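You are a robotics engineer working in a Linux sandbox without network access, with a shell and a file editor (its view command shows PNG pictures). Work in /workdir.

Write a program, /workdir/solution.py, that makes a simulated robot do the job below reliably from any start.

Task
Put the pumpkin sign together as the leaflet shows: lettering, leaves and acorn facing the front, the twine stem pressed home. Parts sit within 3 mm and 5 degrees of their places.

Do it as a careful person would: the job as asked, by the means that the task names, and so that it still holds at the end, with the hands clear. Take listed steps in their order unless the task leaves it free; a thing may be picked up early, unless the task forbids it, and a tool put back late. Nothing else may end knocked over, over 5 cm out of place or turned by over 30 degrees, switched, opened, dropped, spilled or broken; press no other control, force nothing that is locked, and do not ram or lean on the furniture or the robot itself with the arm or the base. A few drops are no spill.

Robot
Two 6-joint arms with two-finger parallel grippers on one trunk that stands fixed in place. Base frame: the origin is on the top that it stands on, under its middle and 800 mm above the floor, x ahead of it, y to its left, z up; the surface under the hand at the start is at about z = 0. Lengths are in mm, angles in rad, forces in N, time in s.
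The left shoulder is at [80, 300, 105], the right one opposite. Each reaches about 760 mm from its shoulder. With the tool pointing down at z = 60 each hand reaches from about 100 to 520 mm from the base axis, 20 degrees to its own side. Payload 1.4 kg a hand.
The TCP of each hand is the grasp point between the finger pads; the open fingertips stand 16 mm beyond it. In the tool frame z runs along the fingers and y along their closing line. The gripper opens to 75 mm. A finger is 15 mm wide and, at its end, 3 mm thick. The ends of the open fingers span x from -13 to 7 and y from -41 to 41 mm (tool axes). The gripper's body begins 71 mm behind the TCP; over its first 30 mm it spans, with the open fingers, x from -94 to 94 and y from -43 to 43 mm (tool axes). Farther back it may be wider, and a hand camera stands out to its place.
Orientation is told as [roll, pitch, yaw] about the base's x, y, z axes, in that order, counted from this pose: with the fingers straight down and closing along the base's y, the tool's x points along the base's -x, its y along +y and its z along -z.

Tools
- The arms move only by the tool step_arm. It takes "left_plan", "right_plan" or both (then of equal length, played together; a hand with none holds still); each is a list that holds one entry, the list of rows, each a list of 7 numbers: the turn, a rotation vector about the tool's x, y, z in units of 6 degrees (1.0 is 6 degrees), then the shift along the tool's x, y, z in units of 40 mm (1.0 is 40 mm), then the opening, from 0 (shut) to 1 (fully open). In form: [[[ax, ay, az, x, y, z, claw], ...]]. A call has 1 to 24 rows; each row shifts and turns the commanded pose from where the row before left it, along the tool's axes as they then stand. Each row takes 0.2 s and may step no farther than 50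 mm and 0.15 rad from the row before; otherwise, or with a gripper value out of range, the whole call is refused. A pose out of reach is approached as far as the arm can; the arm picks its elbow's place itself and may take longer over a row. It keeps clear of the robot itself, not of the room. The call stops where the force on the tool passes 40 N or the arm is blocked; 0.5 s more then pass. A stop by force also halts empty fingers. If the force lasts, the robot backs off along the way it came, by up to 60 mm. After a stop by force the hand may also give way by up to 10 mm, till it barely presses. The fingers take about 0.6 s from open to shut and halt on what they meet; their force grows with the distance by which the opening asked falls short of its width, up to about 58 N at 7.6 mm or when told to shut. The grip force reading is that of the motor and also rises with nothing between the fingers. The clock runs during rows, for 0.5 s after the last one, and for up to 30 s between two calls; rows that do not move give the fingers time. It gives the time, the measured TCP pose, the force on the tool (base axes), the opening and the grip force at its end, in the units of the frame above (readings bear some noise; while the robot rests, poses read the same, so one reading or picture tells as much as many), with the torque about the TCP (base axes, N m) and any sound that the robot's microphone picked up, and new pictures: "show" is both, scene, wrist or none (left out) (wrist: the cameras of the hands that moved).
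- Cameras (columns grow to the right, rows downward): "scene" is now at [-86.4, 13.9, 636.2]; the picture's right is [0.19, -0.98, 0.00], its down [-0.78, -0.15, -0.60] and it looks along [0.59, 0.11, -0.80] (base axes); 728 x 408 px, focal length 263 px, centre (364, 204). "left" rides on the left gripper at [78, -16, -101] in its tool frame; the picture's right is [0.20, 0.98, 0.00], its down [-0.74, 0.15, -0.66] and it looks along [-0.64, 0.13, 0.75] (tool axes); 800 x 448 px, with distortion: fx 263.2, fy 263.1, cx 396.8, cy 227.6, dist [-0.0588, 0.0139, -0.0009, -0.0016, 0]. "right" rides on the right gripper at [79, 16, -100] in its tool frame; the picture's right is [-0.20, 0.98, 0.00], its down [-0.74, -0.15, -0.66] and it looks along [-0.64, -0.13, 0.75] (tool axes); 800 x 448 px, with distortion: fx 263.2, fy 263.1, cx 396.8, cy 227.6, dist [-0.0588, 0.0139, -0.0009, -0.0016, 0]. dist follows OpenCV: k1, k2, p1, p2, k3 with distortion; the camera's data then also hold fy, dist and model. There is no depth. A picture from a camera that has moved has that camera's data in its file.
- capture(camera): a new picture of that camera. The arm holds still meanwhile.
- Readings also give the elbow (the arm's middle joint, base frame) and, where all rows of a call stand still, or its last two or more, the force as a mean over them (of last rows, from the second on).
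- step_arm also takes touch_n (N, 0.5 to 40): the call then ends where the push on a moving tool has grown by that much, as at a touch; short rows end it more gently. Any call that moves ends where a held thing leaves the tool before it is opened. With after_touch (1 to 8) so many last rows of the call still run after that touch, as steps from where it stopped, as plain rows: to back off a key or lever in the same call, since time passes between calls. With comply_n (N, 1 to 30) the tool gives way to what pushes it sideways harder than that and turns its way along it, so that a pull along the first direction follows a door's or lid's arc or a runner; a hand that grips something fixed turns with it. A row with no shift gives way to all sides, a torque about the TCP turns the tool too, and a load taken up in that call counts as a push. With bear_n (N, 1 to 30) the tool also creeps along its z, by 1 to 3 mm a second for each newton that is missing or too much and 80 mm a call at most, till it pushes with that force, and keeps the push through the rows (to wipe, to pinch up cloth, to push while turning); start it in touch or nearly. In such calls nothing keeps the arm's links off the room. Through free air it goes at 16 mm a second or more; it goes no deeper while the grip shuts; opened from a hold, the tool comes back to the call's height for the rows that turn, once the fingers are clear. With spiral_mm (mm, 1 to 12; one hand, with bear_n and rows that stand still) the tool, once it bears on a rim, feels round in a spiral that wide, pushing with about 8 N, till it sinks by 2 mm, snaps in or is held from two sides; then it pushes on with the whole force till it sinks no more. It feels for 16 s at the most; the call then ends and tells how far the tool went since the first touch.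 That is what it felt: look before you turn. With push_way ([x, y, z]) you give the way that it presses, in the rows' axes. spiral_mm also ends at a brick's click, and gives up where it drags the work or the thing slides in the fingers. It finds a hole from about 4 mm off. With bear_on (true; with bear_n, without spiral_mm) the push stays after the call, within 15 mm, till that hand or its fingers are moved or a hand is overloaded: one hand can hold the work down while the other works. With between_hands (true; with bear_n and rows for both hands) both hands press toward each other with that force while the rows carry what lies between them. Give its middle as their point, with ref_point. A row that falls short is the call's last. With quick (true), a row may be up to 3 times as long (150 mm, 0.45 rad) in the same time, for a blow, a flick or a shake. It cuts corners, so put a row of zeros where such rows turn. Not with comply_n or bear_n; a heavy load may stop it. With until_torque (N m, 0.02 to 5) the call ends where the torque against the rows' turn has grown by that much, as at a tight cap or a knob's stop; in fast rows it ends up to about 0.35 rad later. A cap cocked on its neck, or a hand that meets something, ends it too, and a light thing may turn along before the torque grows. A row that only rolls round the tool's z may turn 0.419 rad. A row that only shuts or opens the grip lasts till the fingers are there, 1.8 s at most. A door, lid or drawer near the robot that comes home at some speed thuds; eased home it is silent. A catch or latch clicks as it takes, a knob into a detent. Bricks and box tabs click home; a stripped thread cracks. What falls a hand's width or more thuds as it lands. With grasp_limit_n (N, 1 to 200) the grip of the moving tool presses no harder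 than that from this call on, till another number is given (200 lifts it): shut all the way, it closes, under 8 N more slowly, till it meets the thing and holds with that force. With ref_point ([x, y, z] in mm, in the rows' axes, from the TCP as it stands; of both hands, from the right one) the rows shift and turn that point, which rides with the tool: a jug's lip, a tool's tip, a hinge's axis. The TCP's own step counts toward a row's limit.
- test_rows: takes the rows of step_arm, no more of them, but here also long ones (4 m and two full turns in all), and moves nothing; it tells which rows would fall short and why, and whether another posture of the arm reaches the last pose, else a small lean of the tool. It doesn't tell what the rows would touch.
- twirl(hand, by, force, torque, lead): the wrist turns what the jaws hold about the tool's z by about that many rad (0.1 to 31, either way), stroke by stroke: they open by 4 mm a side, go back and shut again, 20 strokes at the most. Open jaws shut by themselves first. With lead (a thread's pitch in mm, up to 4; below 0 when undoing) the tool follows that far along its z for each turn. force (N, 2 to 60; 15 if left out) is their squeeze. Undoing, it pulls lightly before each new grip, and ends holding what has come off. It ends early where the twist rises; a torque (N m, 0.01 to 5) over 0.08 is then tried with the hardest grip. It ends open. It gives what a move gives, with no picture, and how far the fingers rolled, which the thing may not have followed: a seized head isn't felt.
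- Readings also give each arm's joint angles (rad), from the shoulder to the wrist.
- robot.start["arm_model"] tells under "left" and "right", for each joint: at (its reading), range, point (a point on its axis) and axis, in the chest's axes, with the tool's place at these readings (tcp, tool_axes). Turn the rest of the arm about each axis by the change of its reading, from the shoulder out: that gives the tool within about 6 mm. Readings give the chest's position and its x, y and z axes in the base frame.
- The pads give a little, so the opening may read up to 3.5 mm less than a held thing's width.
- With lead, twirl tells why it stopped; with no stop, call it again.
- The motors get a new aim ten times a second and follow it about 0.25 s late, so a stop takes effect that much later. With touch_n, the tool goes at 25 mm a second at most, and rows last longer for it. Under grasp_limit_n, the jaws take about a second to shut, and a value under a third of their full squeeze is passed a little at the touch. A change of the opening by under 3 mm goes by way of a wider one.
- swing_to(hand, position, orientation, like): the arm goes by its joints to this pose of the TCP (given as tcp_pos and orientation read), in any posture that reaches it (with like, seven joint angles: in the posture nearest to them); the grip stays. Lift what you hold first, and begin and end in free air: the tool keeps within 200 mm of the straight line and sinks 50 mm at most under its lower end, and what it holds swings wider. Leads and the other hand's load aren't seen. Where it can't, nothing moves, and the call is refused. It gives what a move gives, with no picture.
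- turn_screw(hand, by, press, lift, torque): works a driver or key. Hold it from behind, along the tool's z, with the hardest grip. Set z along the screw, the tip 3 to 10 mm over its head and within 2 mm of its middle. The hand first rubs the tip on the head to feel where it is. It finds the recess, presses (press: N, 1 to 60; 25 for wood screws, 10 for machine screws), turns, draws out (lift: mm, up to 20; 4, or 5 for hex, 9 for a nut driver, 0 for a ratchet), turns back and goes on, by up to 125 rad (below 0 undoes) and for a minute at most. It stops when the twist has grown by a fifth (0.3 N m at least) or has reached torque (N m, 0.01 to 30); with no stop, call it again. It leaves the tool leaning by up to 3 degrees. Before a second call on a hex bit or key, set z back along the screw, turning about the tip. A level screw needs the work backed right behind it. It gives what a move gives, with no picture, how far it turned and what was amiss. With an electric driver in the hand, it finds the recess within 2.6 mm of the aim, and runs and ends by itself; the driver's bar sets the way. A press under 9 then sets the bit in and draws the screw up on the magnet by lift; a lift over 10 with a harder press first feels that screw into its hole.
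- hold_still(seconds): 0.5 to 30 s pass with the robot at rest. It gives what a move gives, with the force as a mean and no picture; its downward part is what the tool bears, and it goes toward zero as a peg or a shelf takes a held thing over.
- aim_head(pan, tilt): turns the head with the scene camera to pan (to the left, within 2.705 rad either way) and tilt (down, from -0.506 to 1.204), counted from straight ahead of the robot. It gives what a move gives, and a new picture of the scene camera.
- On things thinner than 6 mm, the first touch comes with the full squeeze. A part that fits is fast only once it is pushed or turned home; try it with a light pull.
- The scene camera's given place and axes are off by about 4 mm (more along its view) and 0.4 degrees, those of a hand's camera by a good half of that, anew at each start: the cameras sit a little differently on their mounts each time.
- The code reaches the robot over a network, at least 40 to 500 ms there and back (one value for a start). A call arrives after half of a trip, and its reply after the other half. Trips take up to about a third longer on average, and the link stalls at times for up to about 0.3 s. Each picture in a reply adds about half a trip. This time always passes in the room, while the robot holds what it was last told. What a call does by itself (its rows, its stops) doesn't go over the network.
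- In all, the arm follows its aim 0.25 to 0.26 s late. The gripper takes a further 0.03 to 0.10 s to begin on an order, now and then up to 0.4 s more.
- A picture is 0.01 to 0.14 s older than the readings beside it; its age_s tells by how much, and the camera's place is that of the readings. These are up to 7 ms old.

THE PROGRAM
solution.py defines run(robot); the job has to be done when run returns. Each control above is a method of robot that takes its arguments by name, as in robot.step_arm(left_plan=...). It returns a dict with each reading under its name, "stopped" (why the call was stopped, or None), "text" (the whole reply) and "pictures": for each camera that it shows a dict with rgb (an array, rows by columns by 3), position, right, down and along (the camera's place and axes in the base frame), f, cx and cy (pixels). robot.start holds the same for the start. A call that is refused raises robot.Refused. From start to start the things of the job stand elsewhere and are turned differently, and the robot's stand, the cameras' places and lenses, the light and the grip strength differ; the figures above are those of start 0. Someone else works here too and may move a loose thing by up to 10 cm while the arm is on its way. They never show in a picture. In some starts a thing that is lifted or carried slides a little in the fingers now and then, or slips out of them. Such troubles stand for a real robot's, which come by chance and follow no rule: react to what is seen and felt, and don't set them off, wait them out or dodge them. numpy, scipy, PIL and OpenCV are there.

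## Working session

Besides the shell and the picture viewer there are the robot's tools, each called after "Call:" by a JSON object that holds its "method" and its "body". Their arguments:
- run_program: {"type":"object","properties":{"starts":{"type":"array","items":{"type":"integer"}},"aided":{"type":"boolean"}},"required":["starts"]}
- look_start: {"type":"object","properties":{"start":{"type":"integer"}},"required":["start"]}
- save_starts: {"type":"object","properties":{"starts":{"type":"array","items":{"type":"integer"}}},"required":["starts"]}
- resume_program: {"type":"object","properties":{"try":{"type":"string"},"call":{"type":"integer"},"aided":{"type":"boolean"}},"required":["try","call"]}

Start 0 reads:
t: 0.0
left_tcp_pos: [305.4, 295.8, 129.0]
left_orientation: [-0.005, 0.005, 0.0]
left_wrist_force: [0.1, -0.3, 0.6]
left_wrist_torque: [0.0, 0.0, 0.0]
left_width: 75.1
left_grip_force: 0.0
left_joint angles: [0.012, 0.07, 0.0, 1.738, 1.339, 1.566, 0.01]
left_elbow: [99.1, 299.9, 368.1]
right_tcp_pos: [397.2, -295.6, 124.4]
right_orientation: [0.007, 0.017, -0.002]
right_wrist_force: [0.4, -0.4, -0.4]
right_wrist_torque: [-0.03, -0.02, 0.0]
right_width: 75.1
right_grip_force: 0.1
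right_joint angles: [0.009, 0.445, 0.0, 1.283, 1.429, 1.564, 0.009]
right_elbow: [193.9, -299.0, 342.9]
chest position: [-0.1, 0.1, 105.1]
chest axes: [[1.0, 0.0, 0.0], [0.0, 1.0, 0.0], [0.0, 0.0, 1.0]]
head pan, tilt: [0.187, 0.925]
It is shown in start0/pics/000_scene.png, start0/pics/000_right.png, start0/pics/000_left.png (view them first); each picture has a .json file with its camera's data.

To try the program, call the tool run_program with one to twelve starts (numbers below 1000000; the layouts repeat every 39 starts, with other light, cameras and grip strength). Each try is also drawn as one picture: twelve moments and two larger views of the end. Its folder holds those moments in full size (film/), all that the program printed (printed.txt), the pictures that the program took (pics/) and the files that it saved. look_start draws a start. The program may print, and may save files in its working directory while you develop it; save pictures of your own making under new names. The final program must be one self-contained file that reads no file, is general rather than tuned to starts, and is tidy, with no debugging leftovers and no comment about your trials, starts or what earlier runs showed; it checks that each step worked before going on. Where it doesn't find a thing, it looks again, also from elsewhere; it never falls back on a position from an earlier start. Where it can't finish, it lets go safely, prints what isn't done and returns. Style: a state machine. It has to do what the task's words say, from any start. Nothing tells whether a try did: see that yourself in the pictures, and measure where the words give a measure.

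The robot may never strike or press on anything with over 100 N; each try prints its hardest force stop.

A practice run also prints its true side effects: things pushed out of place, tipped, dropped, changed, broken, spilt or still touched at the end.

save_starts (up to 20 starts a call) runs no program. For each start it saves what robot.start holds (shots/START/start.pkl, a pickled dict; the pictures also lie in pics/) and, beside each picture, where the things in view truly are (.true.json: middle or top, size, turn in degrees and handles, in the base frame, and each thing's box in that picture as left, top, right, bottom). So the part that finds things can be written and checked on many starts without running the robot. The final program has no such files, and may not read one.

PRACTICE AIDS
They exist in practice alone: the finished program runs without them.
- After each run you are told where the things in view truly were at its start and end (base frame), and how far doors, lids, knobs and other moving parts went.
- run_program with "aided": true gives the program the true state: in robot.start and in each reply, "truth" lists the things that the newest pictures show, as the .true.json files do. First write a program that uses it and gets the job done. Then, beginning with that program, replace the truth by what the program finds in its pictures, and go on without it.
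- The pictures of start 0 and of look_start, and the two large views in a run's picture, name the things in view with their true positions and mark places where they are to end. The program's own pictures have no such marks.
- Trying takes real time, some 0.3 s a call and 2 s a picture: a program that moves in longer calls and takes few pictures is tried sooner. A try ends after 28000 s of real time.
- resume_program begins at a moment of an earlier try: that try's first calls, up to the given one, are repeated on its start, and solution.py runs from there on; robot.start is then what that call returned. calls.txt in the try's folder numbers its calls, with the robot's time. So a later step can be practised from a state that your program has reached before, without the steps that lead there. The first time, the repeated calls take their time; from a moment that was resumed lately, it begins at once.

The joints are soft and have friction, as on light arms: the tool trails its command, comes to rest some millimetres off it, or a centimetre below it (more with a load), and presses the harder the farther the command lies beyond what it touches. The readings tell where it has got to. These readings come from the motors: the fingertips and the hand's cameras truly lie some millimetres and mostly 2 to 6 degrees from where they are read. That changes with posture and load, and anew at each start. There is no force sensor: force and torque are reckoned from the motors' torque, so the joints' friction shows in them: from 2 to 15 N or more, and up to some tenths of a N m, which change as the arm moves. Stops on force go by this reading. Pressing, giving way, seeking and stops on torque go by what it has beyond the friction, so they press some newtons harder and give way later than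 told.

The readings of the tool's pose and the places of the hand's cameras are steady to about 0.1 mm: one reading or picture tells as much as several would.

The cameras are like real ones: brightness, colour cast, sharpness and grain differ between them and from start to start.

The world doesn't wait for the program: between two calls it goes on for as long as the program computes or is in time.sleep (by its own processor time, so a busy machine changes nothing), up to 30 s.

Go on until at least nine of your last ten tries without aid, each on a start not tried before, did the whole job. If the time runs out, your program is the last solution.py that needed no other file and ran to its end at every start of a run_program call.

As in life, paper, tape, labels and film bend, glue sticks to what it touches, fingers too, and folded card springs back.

```bash
cd /workdir; ls -laR . | head -50; cat start0/pics/*.json; nproc; free -g; python3 -V
```

```text
.:
total 16
drwxr-xr-x  4 agent agent 4096 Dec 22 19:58 .
drwxr-xr-x 22 root  root  4096 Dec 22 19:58 ..
drwxr-xr-x  2 agent agent 4096 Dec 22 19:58 pics
drwxr-xr-x  3 agent agent 4096 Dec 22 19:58 start0

./pics:
total 8
drwxr-xr-x 2 agent agent 4096 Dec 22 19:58 .
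drwxr-xr-x 4 agent agent 4096 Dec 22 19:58 ..

./start0:
total 12
drwxr-xr-x 3 agent agent 4096 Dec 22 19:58 .
drwxr-xr-x 4 agent agent 4096 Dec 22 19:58 ..
drwxr-xr-x 2 agent agent 4096 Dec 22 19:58 pics

./start0/pics:
total 1476
drwxr-xr-x 2 agent agent   4096 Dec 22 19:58 .
drwxr-xr-x 3 agent agent   4096 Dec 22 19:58 ..
-rw-r--r-- 1 agent agent    276 Jan  1  1970 000_left.json
-rw-r--r-- 1 agent agent 533115 Jan  1  1970 000_left.png
-rw-r--r-- 1 agent agent    276 Jan  1  1970 000_right.json
-rw-r--r-- 1 agent agent 545474 Jan  1  1970 000_right.png
-rw-r--r-- 1 agent agent    192 Jan  1  1970 000_scene.json
-rw-r--r-- 1 agent agent 402747 Jan  1  1970 000_scene.png
{"position": [228.6, 280.5, 230.5], "right": [-0.2034, 0.9791, -0.0047], "down": [0.7424, 0.1574, 0.6512], "along": [0.6384, 0.1289, -0.7588], "f": 263.2, "cx": 396.8, "cy": 227.6, "fy": 263.1, "dist": [-0.0588, 0.0139, -0.0009, -0.0016, 0], "model": "radial", "age_s": 0.044}{"position": [319.7, -280.6, 225.9], "right": [0.2036, 0.979, 0.0029], "down": [0.7494, -0.1578, 0.6432], "along": [0.6301, -0.1288, -0.7658], "f": 263.2, "cx": 396.8, "cy": 227.6, "fy": 263.1, "dist": [-0.0588, 0.0139, -0.0009, -0.0016, 0], "model": "radial", "age_s": 0.031}{"position": [-86.4, 13.9, 636.2], "right": [0.186, -0.9826, 0.0], "down": [-0.7844, -0.1485, -0.6022], "along": [0.5917, 0.112, -0.7984], "f": 262.8, "cx": 364.0, "cy": 204.0, "age_s": 0.048}2
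               total        used        free      shared  buff/cache   available
Mem:               3           0           3           0           0           3
Swap:              0           0           0
Python 3.13.15
```

View /workdir/start0/pics/000_scene.png

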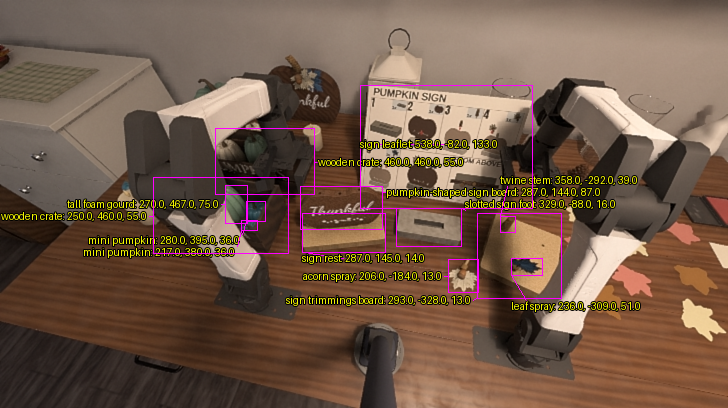

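View /workdir/start0/pics/000_right.png

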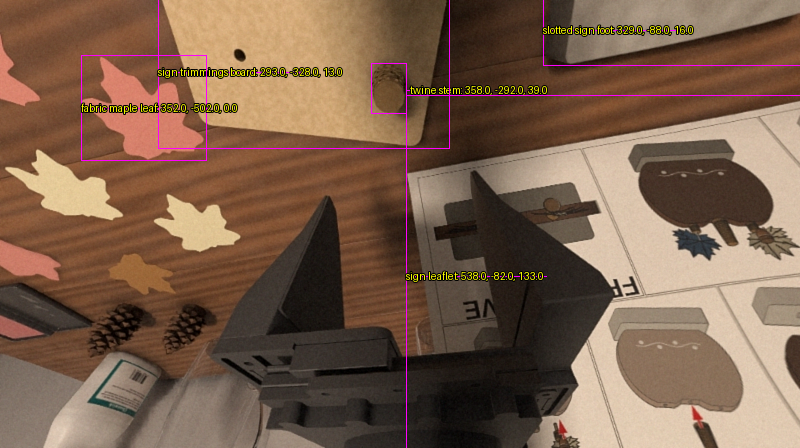

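View /workdir/start0/pics/000_left.png

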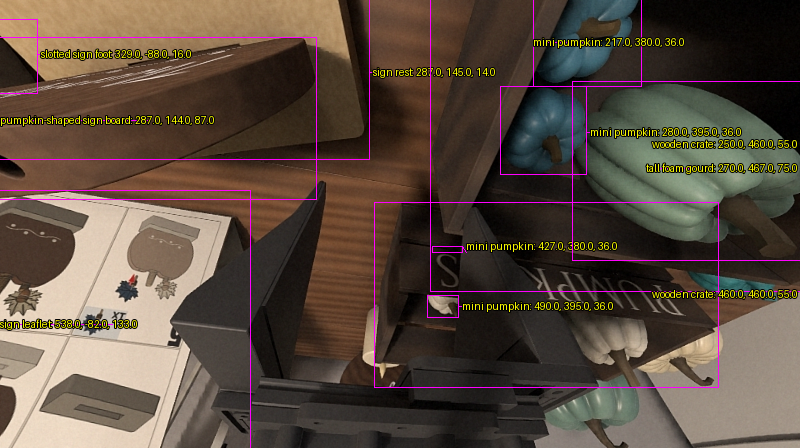

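Call:
{"method": "save_starts", "body": {"starts": [0,1,2,3,4,5,6,7,8,9,10,11,12,13,14,15,16,17,18,19]}}

```text
shots/0: start.pkl, pics/000_scene.true.json, pics/000_right.true.json, pics/000_left.true.json
shots/1: start.pkl, pics/000_scene.true.json, pics/000_right.true.json, pics/000_left.true.json
shots/2: start.pkl, pics/000_scene.true.json, pics/000_right.true.json, pics/000_left.true.json
shots/3: start.pkl, pics/000_scene.true.json, pics/000_right.true.json, pics/000_left.true.json
shots/4: start.pkl, pics/000_scene.true.json, pics/000_right.true.json, pics/000_left.true.json
shots/5: start.pkl, pics/000_scene.true.json, pics/000_right.true.json, pics/000_left.true.json
shots/6: start.pkl, pics/000_scene.true.json, pics/000_right.true.json, pics/000_left.true.json
shots/7: start.pkl, pics/000_scene.true.json, pics/000_right.true.json, pics/000_left.true.json
shots/8: start.pkl, pics/000_scene.true.json, pics/000_right.true.json, pics/000_left.true.json
shots/9: start.pkl, pics/000_scene.true.json, pics/000_right.true.json, pics/000_left.true.json
shots/10: start.pkl, pics/000_scene.true.json, pics/000_right.true.json, pics/000_left.true.json
shots/11: start.pkl, pics/000_scene.true.json, pics/000_right.true.json, pics/000_left.true.json
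shots/12: start.pkl, pics/000_scene.true.json, pics/000_right.true.json, pics/000_left.true.json
shots/13: start.pkl, pics/000_scene.true.json, pics/000_right.true.json, pics/000_left.true.json
shots/14: start.pkl, pics/000_scene.true.json, pics/000_right.true.json, pics/000_left.true.json
shots/15: start.pkl, pics/000_scene.true.json, pics/000_right.true.json, pics/000_left.true.json
shots/16: start.pkl, pics/000_scene.true.json, pics/000_right.true.json, pics/000_left.true.json
shots/17: start.pkl, pics/000_scene.true.json, pics/000_right.true.json, pics/000_left.true.json
shots/18: start.pkl, pics/000_scene.true.json, pics/000_right.true.json, pics/000_left.true.json
shots/19: start.pkl, pics/000_scene.true.json, pics/000_right.true.json, pics/000_left.true.json
```

Call:
{"method": "look_start", "body": {"start": 1}}

```text
t: 0.0
left_tcp_pos: [398.5, 294.8, 121.0]
left_orientation: [-0.009, 0.012, 0.002]
left_wrist_force: [-0.6, -1.4, 0.1]
left_wrist_torque: [0.0, -0.02, 0.02]
left_width: 74.9
left_grip_force: 0.0
left_joint angles: [0.009, 0.447, 0.0, 1.295, 1.412, 1.562, 0.01]
left_elbow: [194.1, 299.0, 343.0]
right_tcp_pos: [397.0, -295.3, 115.4]
right_orientation: [0.005, 0.016, -0.004]
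right_wrist_force: [-0.3, 0.6, -0.4]
right_wrist_torque: [0.01, -0.03, -0.06]
right_width: 74.9
right_grip_force: 0.1
right_joint angles: [0.01, 0.44, 0.0, 1.326, 1.389, 1.566, 0.012]
right_elbow: [192.9, -299.1, 344.1]
chest position: [-0.1, 0.1, 104.9]
chest axes: [[1.0, 0.0, 0.0], [0.0, 1.0, 0.0], [0.0, 0.0, 1.0]]
head pan, tilt: [0.033, 0.951]
pictures: runs/002_start1/pics/000_scene.png, runs/002_start1/pics/000_right.png, runs/002_start1/pics/000_left.png
```

Call:
{"method": "save_starts", "body": {"starts": [20,21,22,23,24,25,26,27,28,29,30,31,32,33,34,35,36,37,38]}}

```text
shots/20: start.pkl, pics/000_scene.true.json, pics/000_right.true.json, pics/000_left.true.json
shots/21: start.pkl, pics/000_scene.true.json, pics/000_right.true.json, pics/000_left.true.json
shots/22: start.pkl, pics/000_scene.true.json, pics/000_right.true.json, pics/000_left.true.json
shots/23: start.pkl, pics/000_scene.true.json, pics/000_right.true.json, pics/000_left.true.json
shots/24: start.pkl, pics/000_scene.true.json, pics/000_right.true.json, pics/000_left.true.json
shots/25: start.pkl, pics/000_scene.true.json, pics/000_right.true.json, pics/000_left.true.json
shots/26: start.pkl, pics/000_scene.true.json, pics/000_right.true.json, pics/000_left.true.json
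shots/27: start.pkl, pics/000_scene.true.json, pics/000_right.true.json, pics/000_left.true.json
shots/28: start.pkl, pics/000_scene.true.json, pics/000_right.true.json, pics/000_left.true.json
shots/29: start.pkl, pics/000_scene.true.json, pics/000_right.true.json, pics/000_left.true.json
shots/30: start.pkl, pics/000_scene.true.json, pics/000_right.true.json, pics/000_left.true.json
shots/31: start.pkl, pics/000_scene.true.json, pics/000_right.true.json, pics/000_left.true.json
shots/32: start.pkl, pics/000_scene.true.json, pics/000_right.true.json, pics/000_left.true.json
shots/33: start.pkl, pics/000_scene.true.json, pics/000_right.true.json, pics/000_left.true.json
shots/34: start.pkl, pics/000_scene.true.json, pics/000_right.true.json, pics/000_left.true.json
shots/35: start.pkl, pics/000_scene.true.json, pics/000_right.true.json, pics/000_left.true.json
shots/36: start.pkl, pics/000_scene.true.json, pics/000_right.true.json, pics/000_left.true.json
shots/37: start.pkl, pics/000_scene.true.json, pics/000_right.true.json, pics/000_left.true.json
shots/38: start.pkl, pics/000_scene.true.json, pics/000_right.true.json, pics/000_left.true.json
```

```bash
cd /workdir; ls -R shots/0 runs; cat shots/0/pics/000_scene.true.json; echo; python3 -c "
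import pickle
d=pickle.load(open('shots/0/start.pkl','rb'))
for k,v in d.items():
    if k=='pictures':
        for c,p in v.items(): print(c,{a:(b if a!='rgb' else b.shape) for a,b in p.items()})
    else: print(k,repr(v))
"
```

```text
runs:
002_start1

runs/002_start1:
pics

runs/002_start1/pics:
000_left.json
000_left.png
000_right.json
000_right.png
000_scene.json
000_scene.png

shots/0:
pics
start.pkl

shots/0/pics:
000_left.json
000_left.png
000_left.true.json
000_right.json
000_right.png
000_right.true.json
000_scene.json
000_scene.png
000_scene.true.json
{"time_s": 0.0, "things": [{"name": "slotted sign foot", "centre": [329.0, -88.0, 16.0], "size": [170.0, 78.0, 32.0], "yaw": 90.0, "tilt": 0, "foot_top_z": [0.0, 32.0], "box": [396, 208, 461, 246]}, {"name": "pumpkin-shaped sign board", "centre": [287.0, 144.0, 87.0], "size": [206.0, 18.0, 160.0], "yaw": -72.0, "tilt": 0, "foot_top_z": [7.0, 167.0], "box": [300, 186, 382, 229]}, {"name": "acorn spray", "centre": [206.0, -184.0, 13.0], "size": [69.0, 30.0, 89.0], "yaw": 64.0, "tilt": 99, "foot_top_z": [-10.0, 35.0], "box": [448, 259, 478, 292]}, {"name": "leaf spray", "centre": [236.0, -309.0, 51.0], "size": [69.0, 15.0, 89.0], "yaw": -108.0, "tilt": 0, "foot_top_z": [7.0, 96.0], "box": [511, 258, 542, 275]}, {"name": "twine stem", "centre": [358.0, -292.0, 39.0], "size": [23.0, 23.0, 64.0], "yaw": -18.0, "tilt": 0, "foot_top_z": [7.0, 71.0], "box": [500, 216, 515, 232]}, {"name": "mini pumpkin", "centre": [280.0, 395.0, 36.0], "size": [57.0, 57.0, 59.0], "yaw": -5.0, "tilt": 0, "foot_top_z": [6.0, 65.0], "box": [246, 201, 265, 221]}, {"name": "sign trimmings board", "centre": [293.0, -328.0, 13.0], "size": [170.0, 190.0, 25.0], "yaw": -108.0, "tilt": 0, "foot_top_z": [0.0, 25.0], "box": [477, 213, 561, 298]}, {"name":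 "mini pumpkin", "centre": [217.0, 380.0, 36.0], "size": [57.0, 57.0, 59.0], "yaw": 118.0, "tilt": 0, "foot_top_z": [6.0, 65.0], "box": [241, 220, 257, 230]}, {"name": "mini pumpkin", "centre": [427.0, 380.0, 36.0], "size": [57.0, 57.0, 59.0], "yaw": -47.0, "tilt": 0, "foot_top_z": [6.0, 65.0]}, {"name": "tall foam gourd", "centre": [270.0, 467.0, 75.0], "size": [80.0, 81.0, 139.0], "yaw": -76.0, "tilt": 0, "foot_top_z": [6.0, 145.0], "box": [225, 185, 247, 223]}, {"name": "sign rest", "centre": [287.0, 145.0, 14.0], "size": [220.0, 120.0, 27.0], "yaw": -72.0, "tilt": 0, "foot_top_z": [0.0, 27.0], "box": [302, 213, 385, 252]}, {"name": "wooden crate", "centre": [250.0, 460.0, 55.0], "size": [150.0, 270.0, 110.0], "yaw": 0.0, "tilt": 0, "foot_top_z": [0.0, 110.0], "box": [153, 177, 288, 253]}, {"name": "mini pumpkin", "centre": [490.0, 395.0, 36.0], "size": [57.0, 57.0, 59.0], "yaw": 141.0, "tilt": 0, "foot_top_z": [6.0, 65.0]}, {"name": "wooden crate", "centre": [460.0, 460.0, 55.0], "size": [150.0, 300.0, 110.0], "yaw": 0.0, "tilt": 0, "foot_top_z": [0.0, 110.0], "box": [215, 128, 314, 194]}, {"name": "fabric maple leaf", "centre": [352.0, -502.0, 0.0], "corners": [[329.0, -458.0, 0.0], [324.0, -543.0, 0.0], [369.0, -542.0, 0.0], [373.0, -464.0, 0.0]], "top_z": 0.0, "own_corners": [[369.0, -542.0, 0.0], [373.0, -464.0, 0.0], [329.0, -458.0, 0.0], [324.0, -543.0, 0.0]], "lies_open": 1.0}, {"name": "sign leaflet", "centre": [538.0, -82.0, 133.0], "size": [420.0, 193.0, 265.0], "yaw": -90.0, "tilt": 0, "foot_top_z": [0.0, 265.0], "box": [360, 85, 532, 208]}]}
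stopped None
text 't: 0.0\nleft_tcp_pos: [305.4, 295.8, 129.0]\nleft_orientation: [-0.005, 0.005, 0.0]\nleft_wrist_force: [0.1, -0.3, 0.6]\nleft_wrist_torque: [0.0, 0.0, 0.0]\nleft_width: 75.1\nleft_grip_force: 0.0\nleft_joint angles: [0.012, 0.07, 0.0, 1.738, 1.339, 1.566, 0.01]\nleft_elbow: [99.1, 299.9, 368.1]\nright_tcp_pos: [397.2, -295.6, 124.4]\nright_orientation: [0.007, 0.017, -0.002]\nright_wrist_force: [0.4, -0.4, -0.4]\nright_wrist_torque: [-0.03, -0.02, 0.0]\nright_width: 75.1\nright_grip_force: 0.1\nright_joint angles: [0.009, 0.445, 0.0, 1.283, 1.429, 1.564, 0.009]\nright_elbow: [193.9, -299.0, 342.9]\nchest position: [-0.1, 0.1, 105.1]\nchest axes: [[1.0, 0.0, 0.0], [0.0, 1.0, 0.0], [0.0, 0.0, 1.0]]\nhead pan, tilt: [0.187, 0.925]'
t 0.0
left_tcp_pos [305.4, 295.8, 129.0]
left_orientation [-0.005, 0.005, 0.0]
left_wrist_force [0.1, -0.3, 0.6]
left_wrist_torque [0.0, 0.0, 0.0]
left_width 75.1
left_grip_force 0.0
left_joint angles [0.012, 0.07, 0.0, 1.738, 1.339, 1.566, 0.01]
left_elbow [99.1, 299.9, 368.1]
right_tcp_pos [397.2, -295.6, 124.4]
right_orientation [0.007, 0.017, -0.002]
right_wrist_force [0.4, -0.4, -0.4]
right_wrist_torque [-0.03, -0.02, 0.0]
right_width 75.1
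right_grip_force 0.1
right_joint angles [0.009, 0.445, 0.0, 1.283, 1.429, 1.564, 0.009]
right_elbow [193.9, -299.0, 342.9]
chest position [-0.1, 0.1, 105.1]
chest axes [[1.0, 0.0, 0.0], [0.0, 1.0, 0.0], [0.0, 0.0, 1.0]]
head pan, tilt [0.187, 0.925]
scene {'position': array([-86.4,  13.9, 636.2]), 'right': array([ 0.186 , -0.9826,  0.    ]), 'down': array([-0.7844, -0.1485, -0.6022]), 'along': array([ 0.5917,  0.112 , -0.7984]), 'f': 262.8, 'cx': 364.0, 'cy': 204.0, 'age_s': 0.048, 'rgb': (408, 728, 3)}
right {'position': array([ 319.7, -280.6,  225.9]), 'right': array([0.2036, 0.979 , 0.0029]), 'down': array([ 0.7494, -0.1578,  0.6432]), 'along': array([ 0.6301, -0.1288, -0.7658]), 'f': 263.2, 'cx': 396.8, 'cy': 227.6, 'fy': 263.1, 'dist': array([-0.0588,  0.0139, -0.0009, -0.0016,  0.    ]), 'model': 'radial', 'age_s': 0.031, 'rgb': (448, 800, 3)}
left {'position': array([228.6, 280.5, 230.5]), 'right': array([-0.2034,  0.9791, -0.0047]), 'down': array([0.7424, 0.1574, 0.6512]), 'along': array([ 0.6384,  0.1289, -0.7588]), 'f': 263.2, 'cx': 396.8, 'cy': 227.6, 'fy': 263.1, 'dist': array([-0.0588,  0.0139, -0.0009, -0.0016,  0.    ]), 'model': 'radial', 'age_s': 0.044, 'rgb': (448, 800, 3)}
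arm_model {'left': {'at': [0.01134, 0.07051, 0.0, 1.73905, 1.33779, 1.56539, 0.01117], 'range': [[-2.58309, 3.01942], [-1.53589, 2.05949], [0.0, 0.0], [0.03491, 3.05433], [-1.53589, 1.53589], [0.03491, 3.10669], [-2.05949, 2.05949]], 'point': [[60.0, 300.0, -40.9], [80.0, 299.7, 0.0], [80.0, 299.7, 0.0], [98.6, 299.5, 263.4], [350.8, 296.7, 263.7], [389.9, 296.3, 189.5], [350.2, 296.5, 154.4]], 'axis': [[0.0, 0.0, -1.0], [0.0114, 0.9999, 0.0], [0.0, 0.0, 0.0], [0.0114, 0.9999, 0.0], [0.0114, 0.9999, 0.0], [0.9999, -0.0114, -0.0058], [0.0059, 0.0054, 1.0]], 'slides': [False, False, False, False, False, False, False], 'tcp': [305.4, 295.8, 23.7], 'tool_axes': [[-1.0, 0.0001, 0.0059], [0.0001, 1.0, -0.0054], [-0.0059, -0.0054, -1.0]]}, 'right': {'at': [0.00838, 0.44558, 0.0, 1.28317, 1.42995, 1.56329, 0.0096], 'range': [[-2.58309, 3.01942], [-1.53589, 2.05949], [0.0, 0.0], [0.03491, 3.05433], [-1.53589, 1.53589], [0.03491, 3.10669], [-2.05949, 2.05949]], 'point': [[60.0, -300.0, -40.9], [80.0, -299.8, 0.0], [80.0, -299.8, 0.0], [193.8, -298.9, 238.3], [445.1, -296.8, 259.0], [483.4, -296.5, 184.4], [443.3, -296.5, 149.7]], 'axis': [[0.0, 0.0, 1.0], [-0.0083, 1.0, 0.0], [0.0, 0.0, 0.0], [-0.0083, 1.0, 0.0], [-0.0083, 1.0, 0.0], [-0.9998, -0.0083, 0.0169], [-0.017, 0.0074, -0.9998]], 'slides': [False, False, False, False, False, False, False], 'tcp': [397.1, -295.5, 19.5], 'tool_axes': [[-0.9999, 0.0012, 0.017], [0.0014, 1.0, 0.0073], [-0.017, 0.0074, -0.9998]]}}
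```

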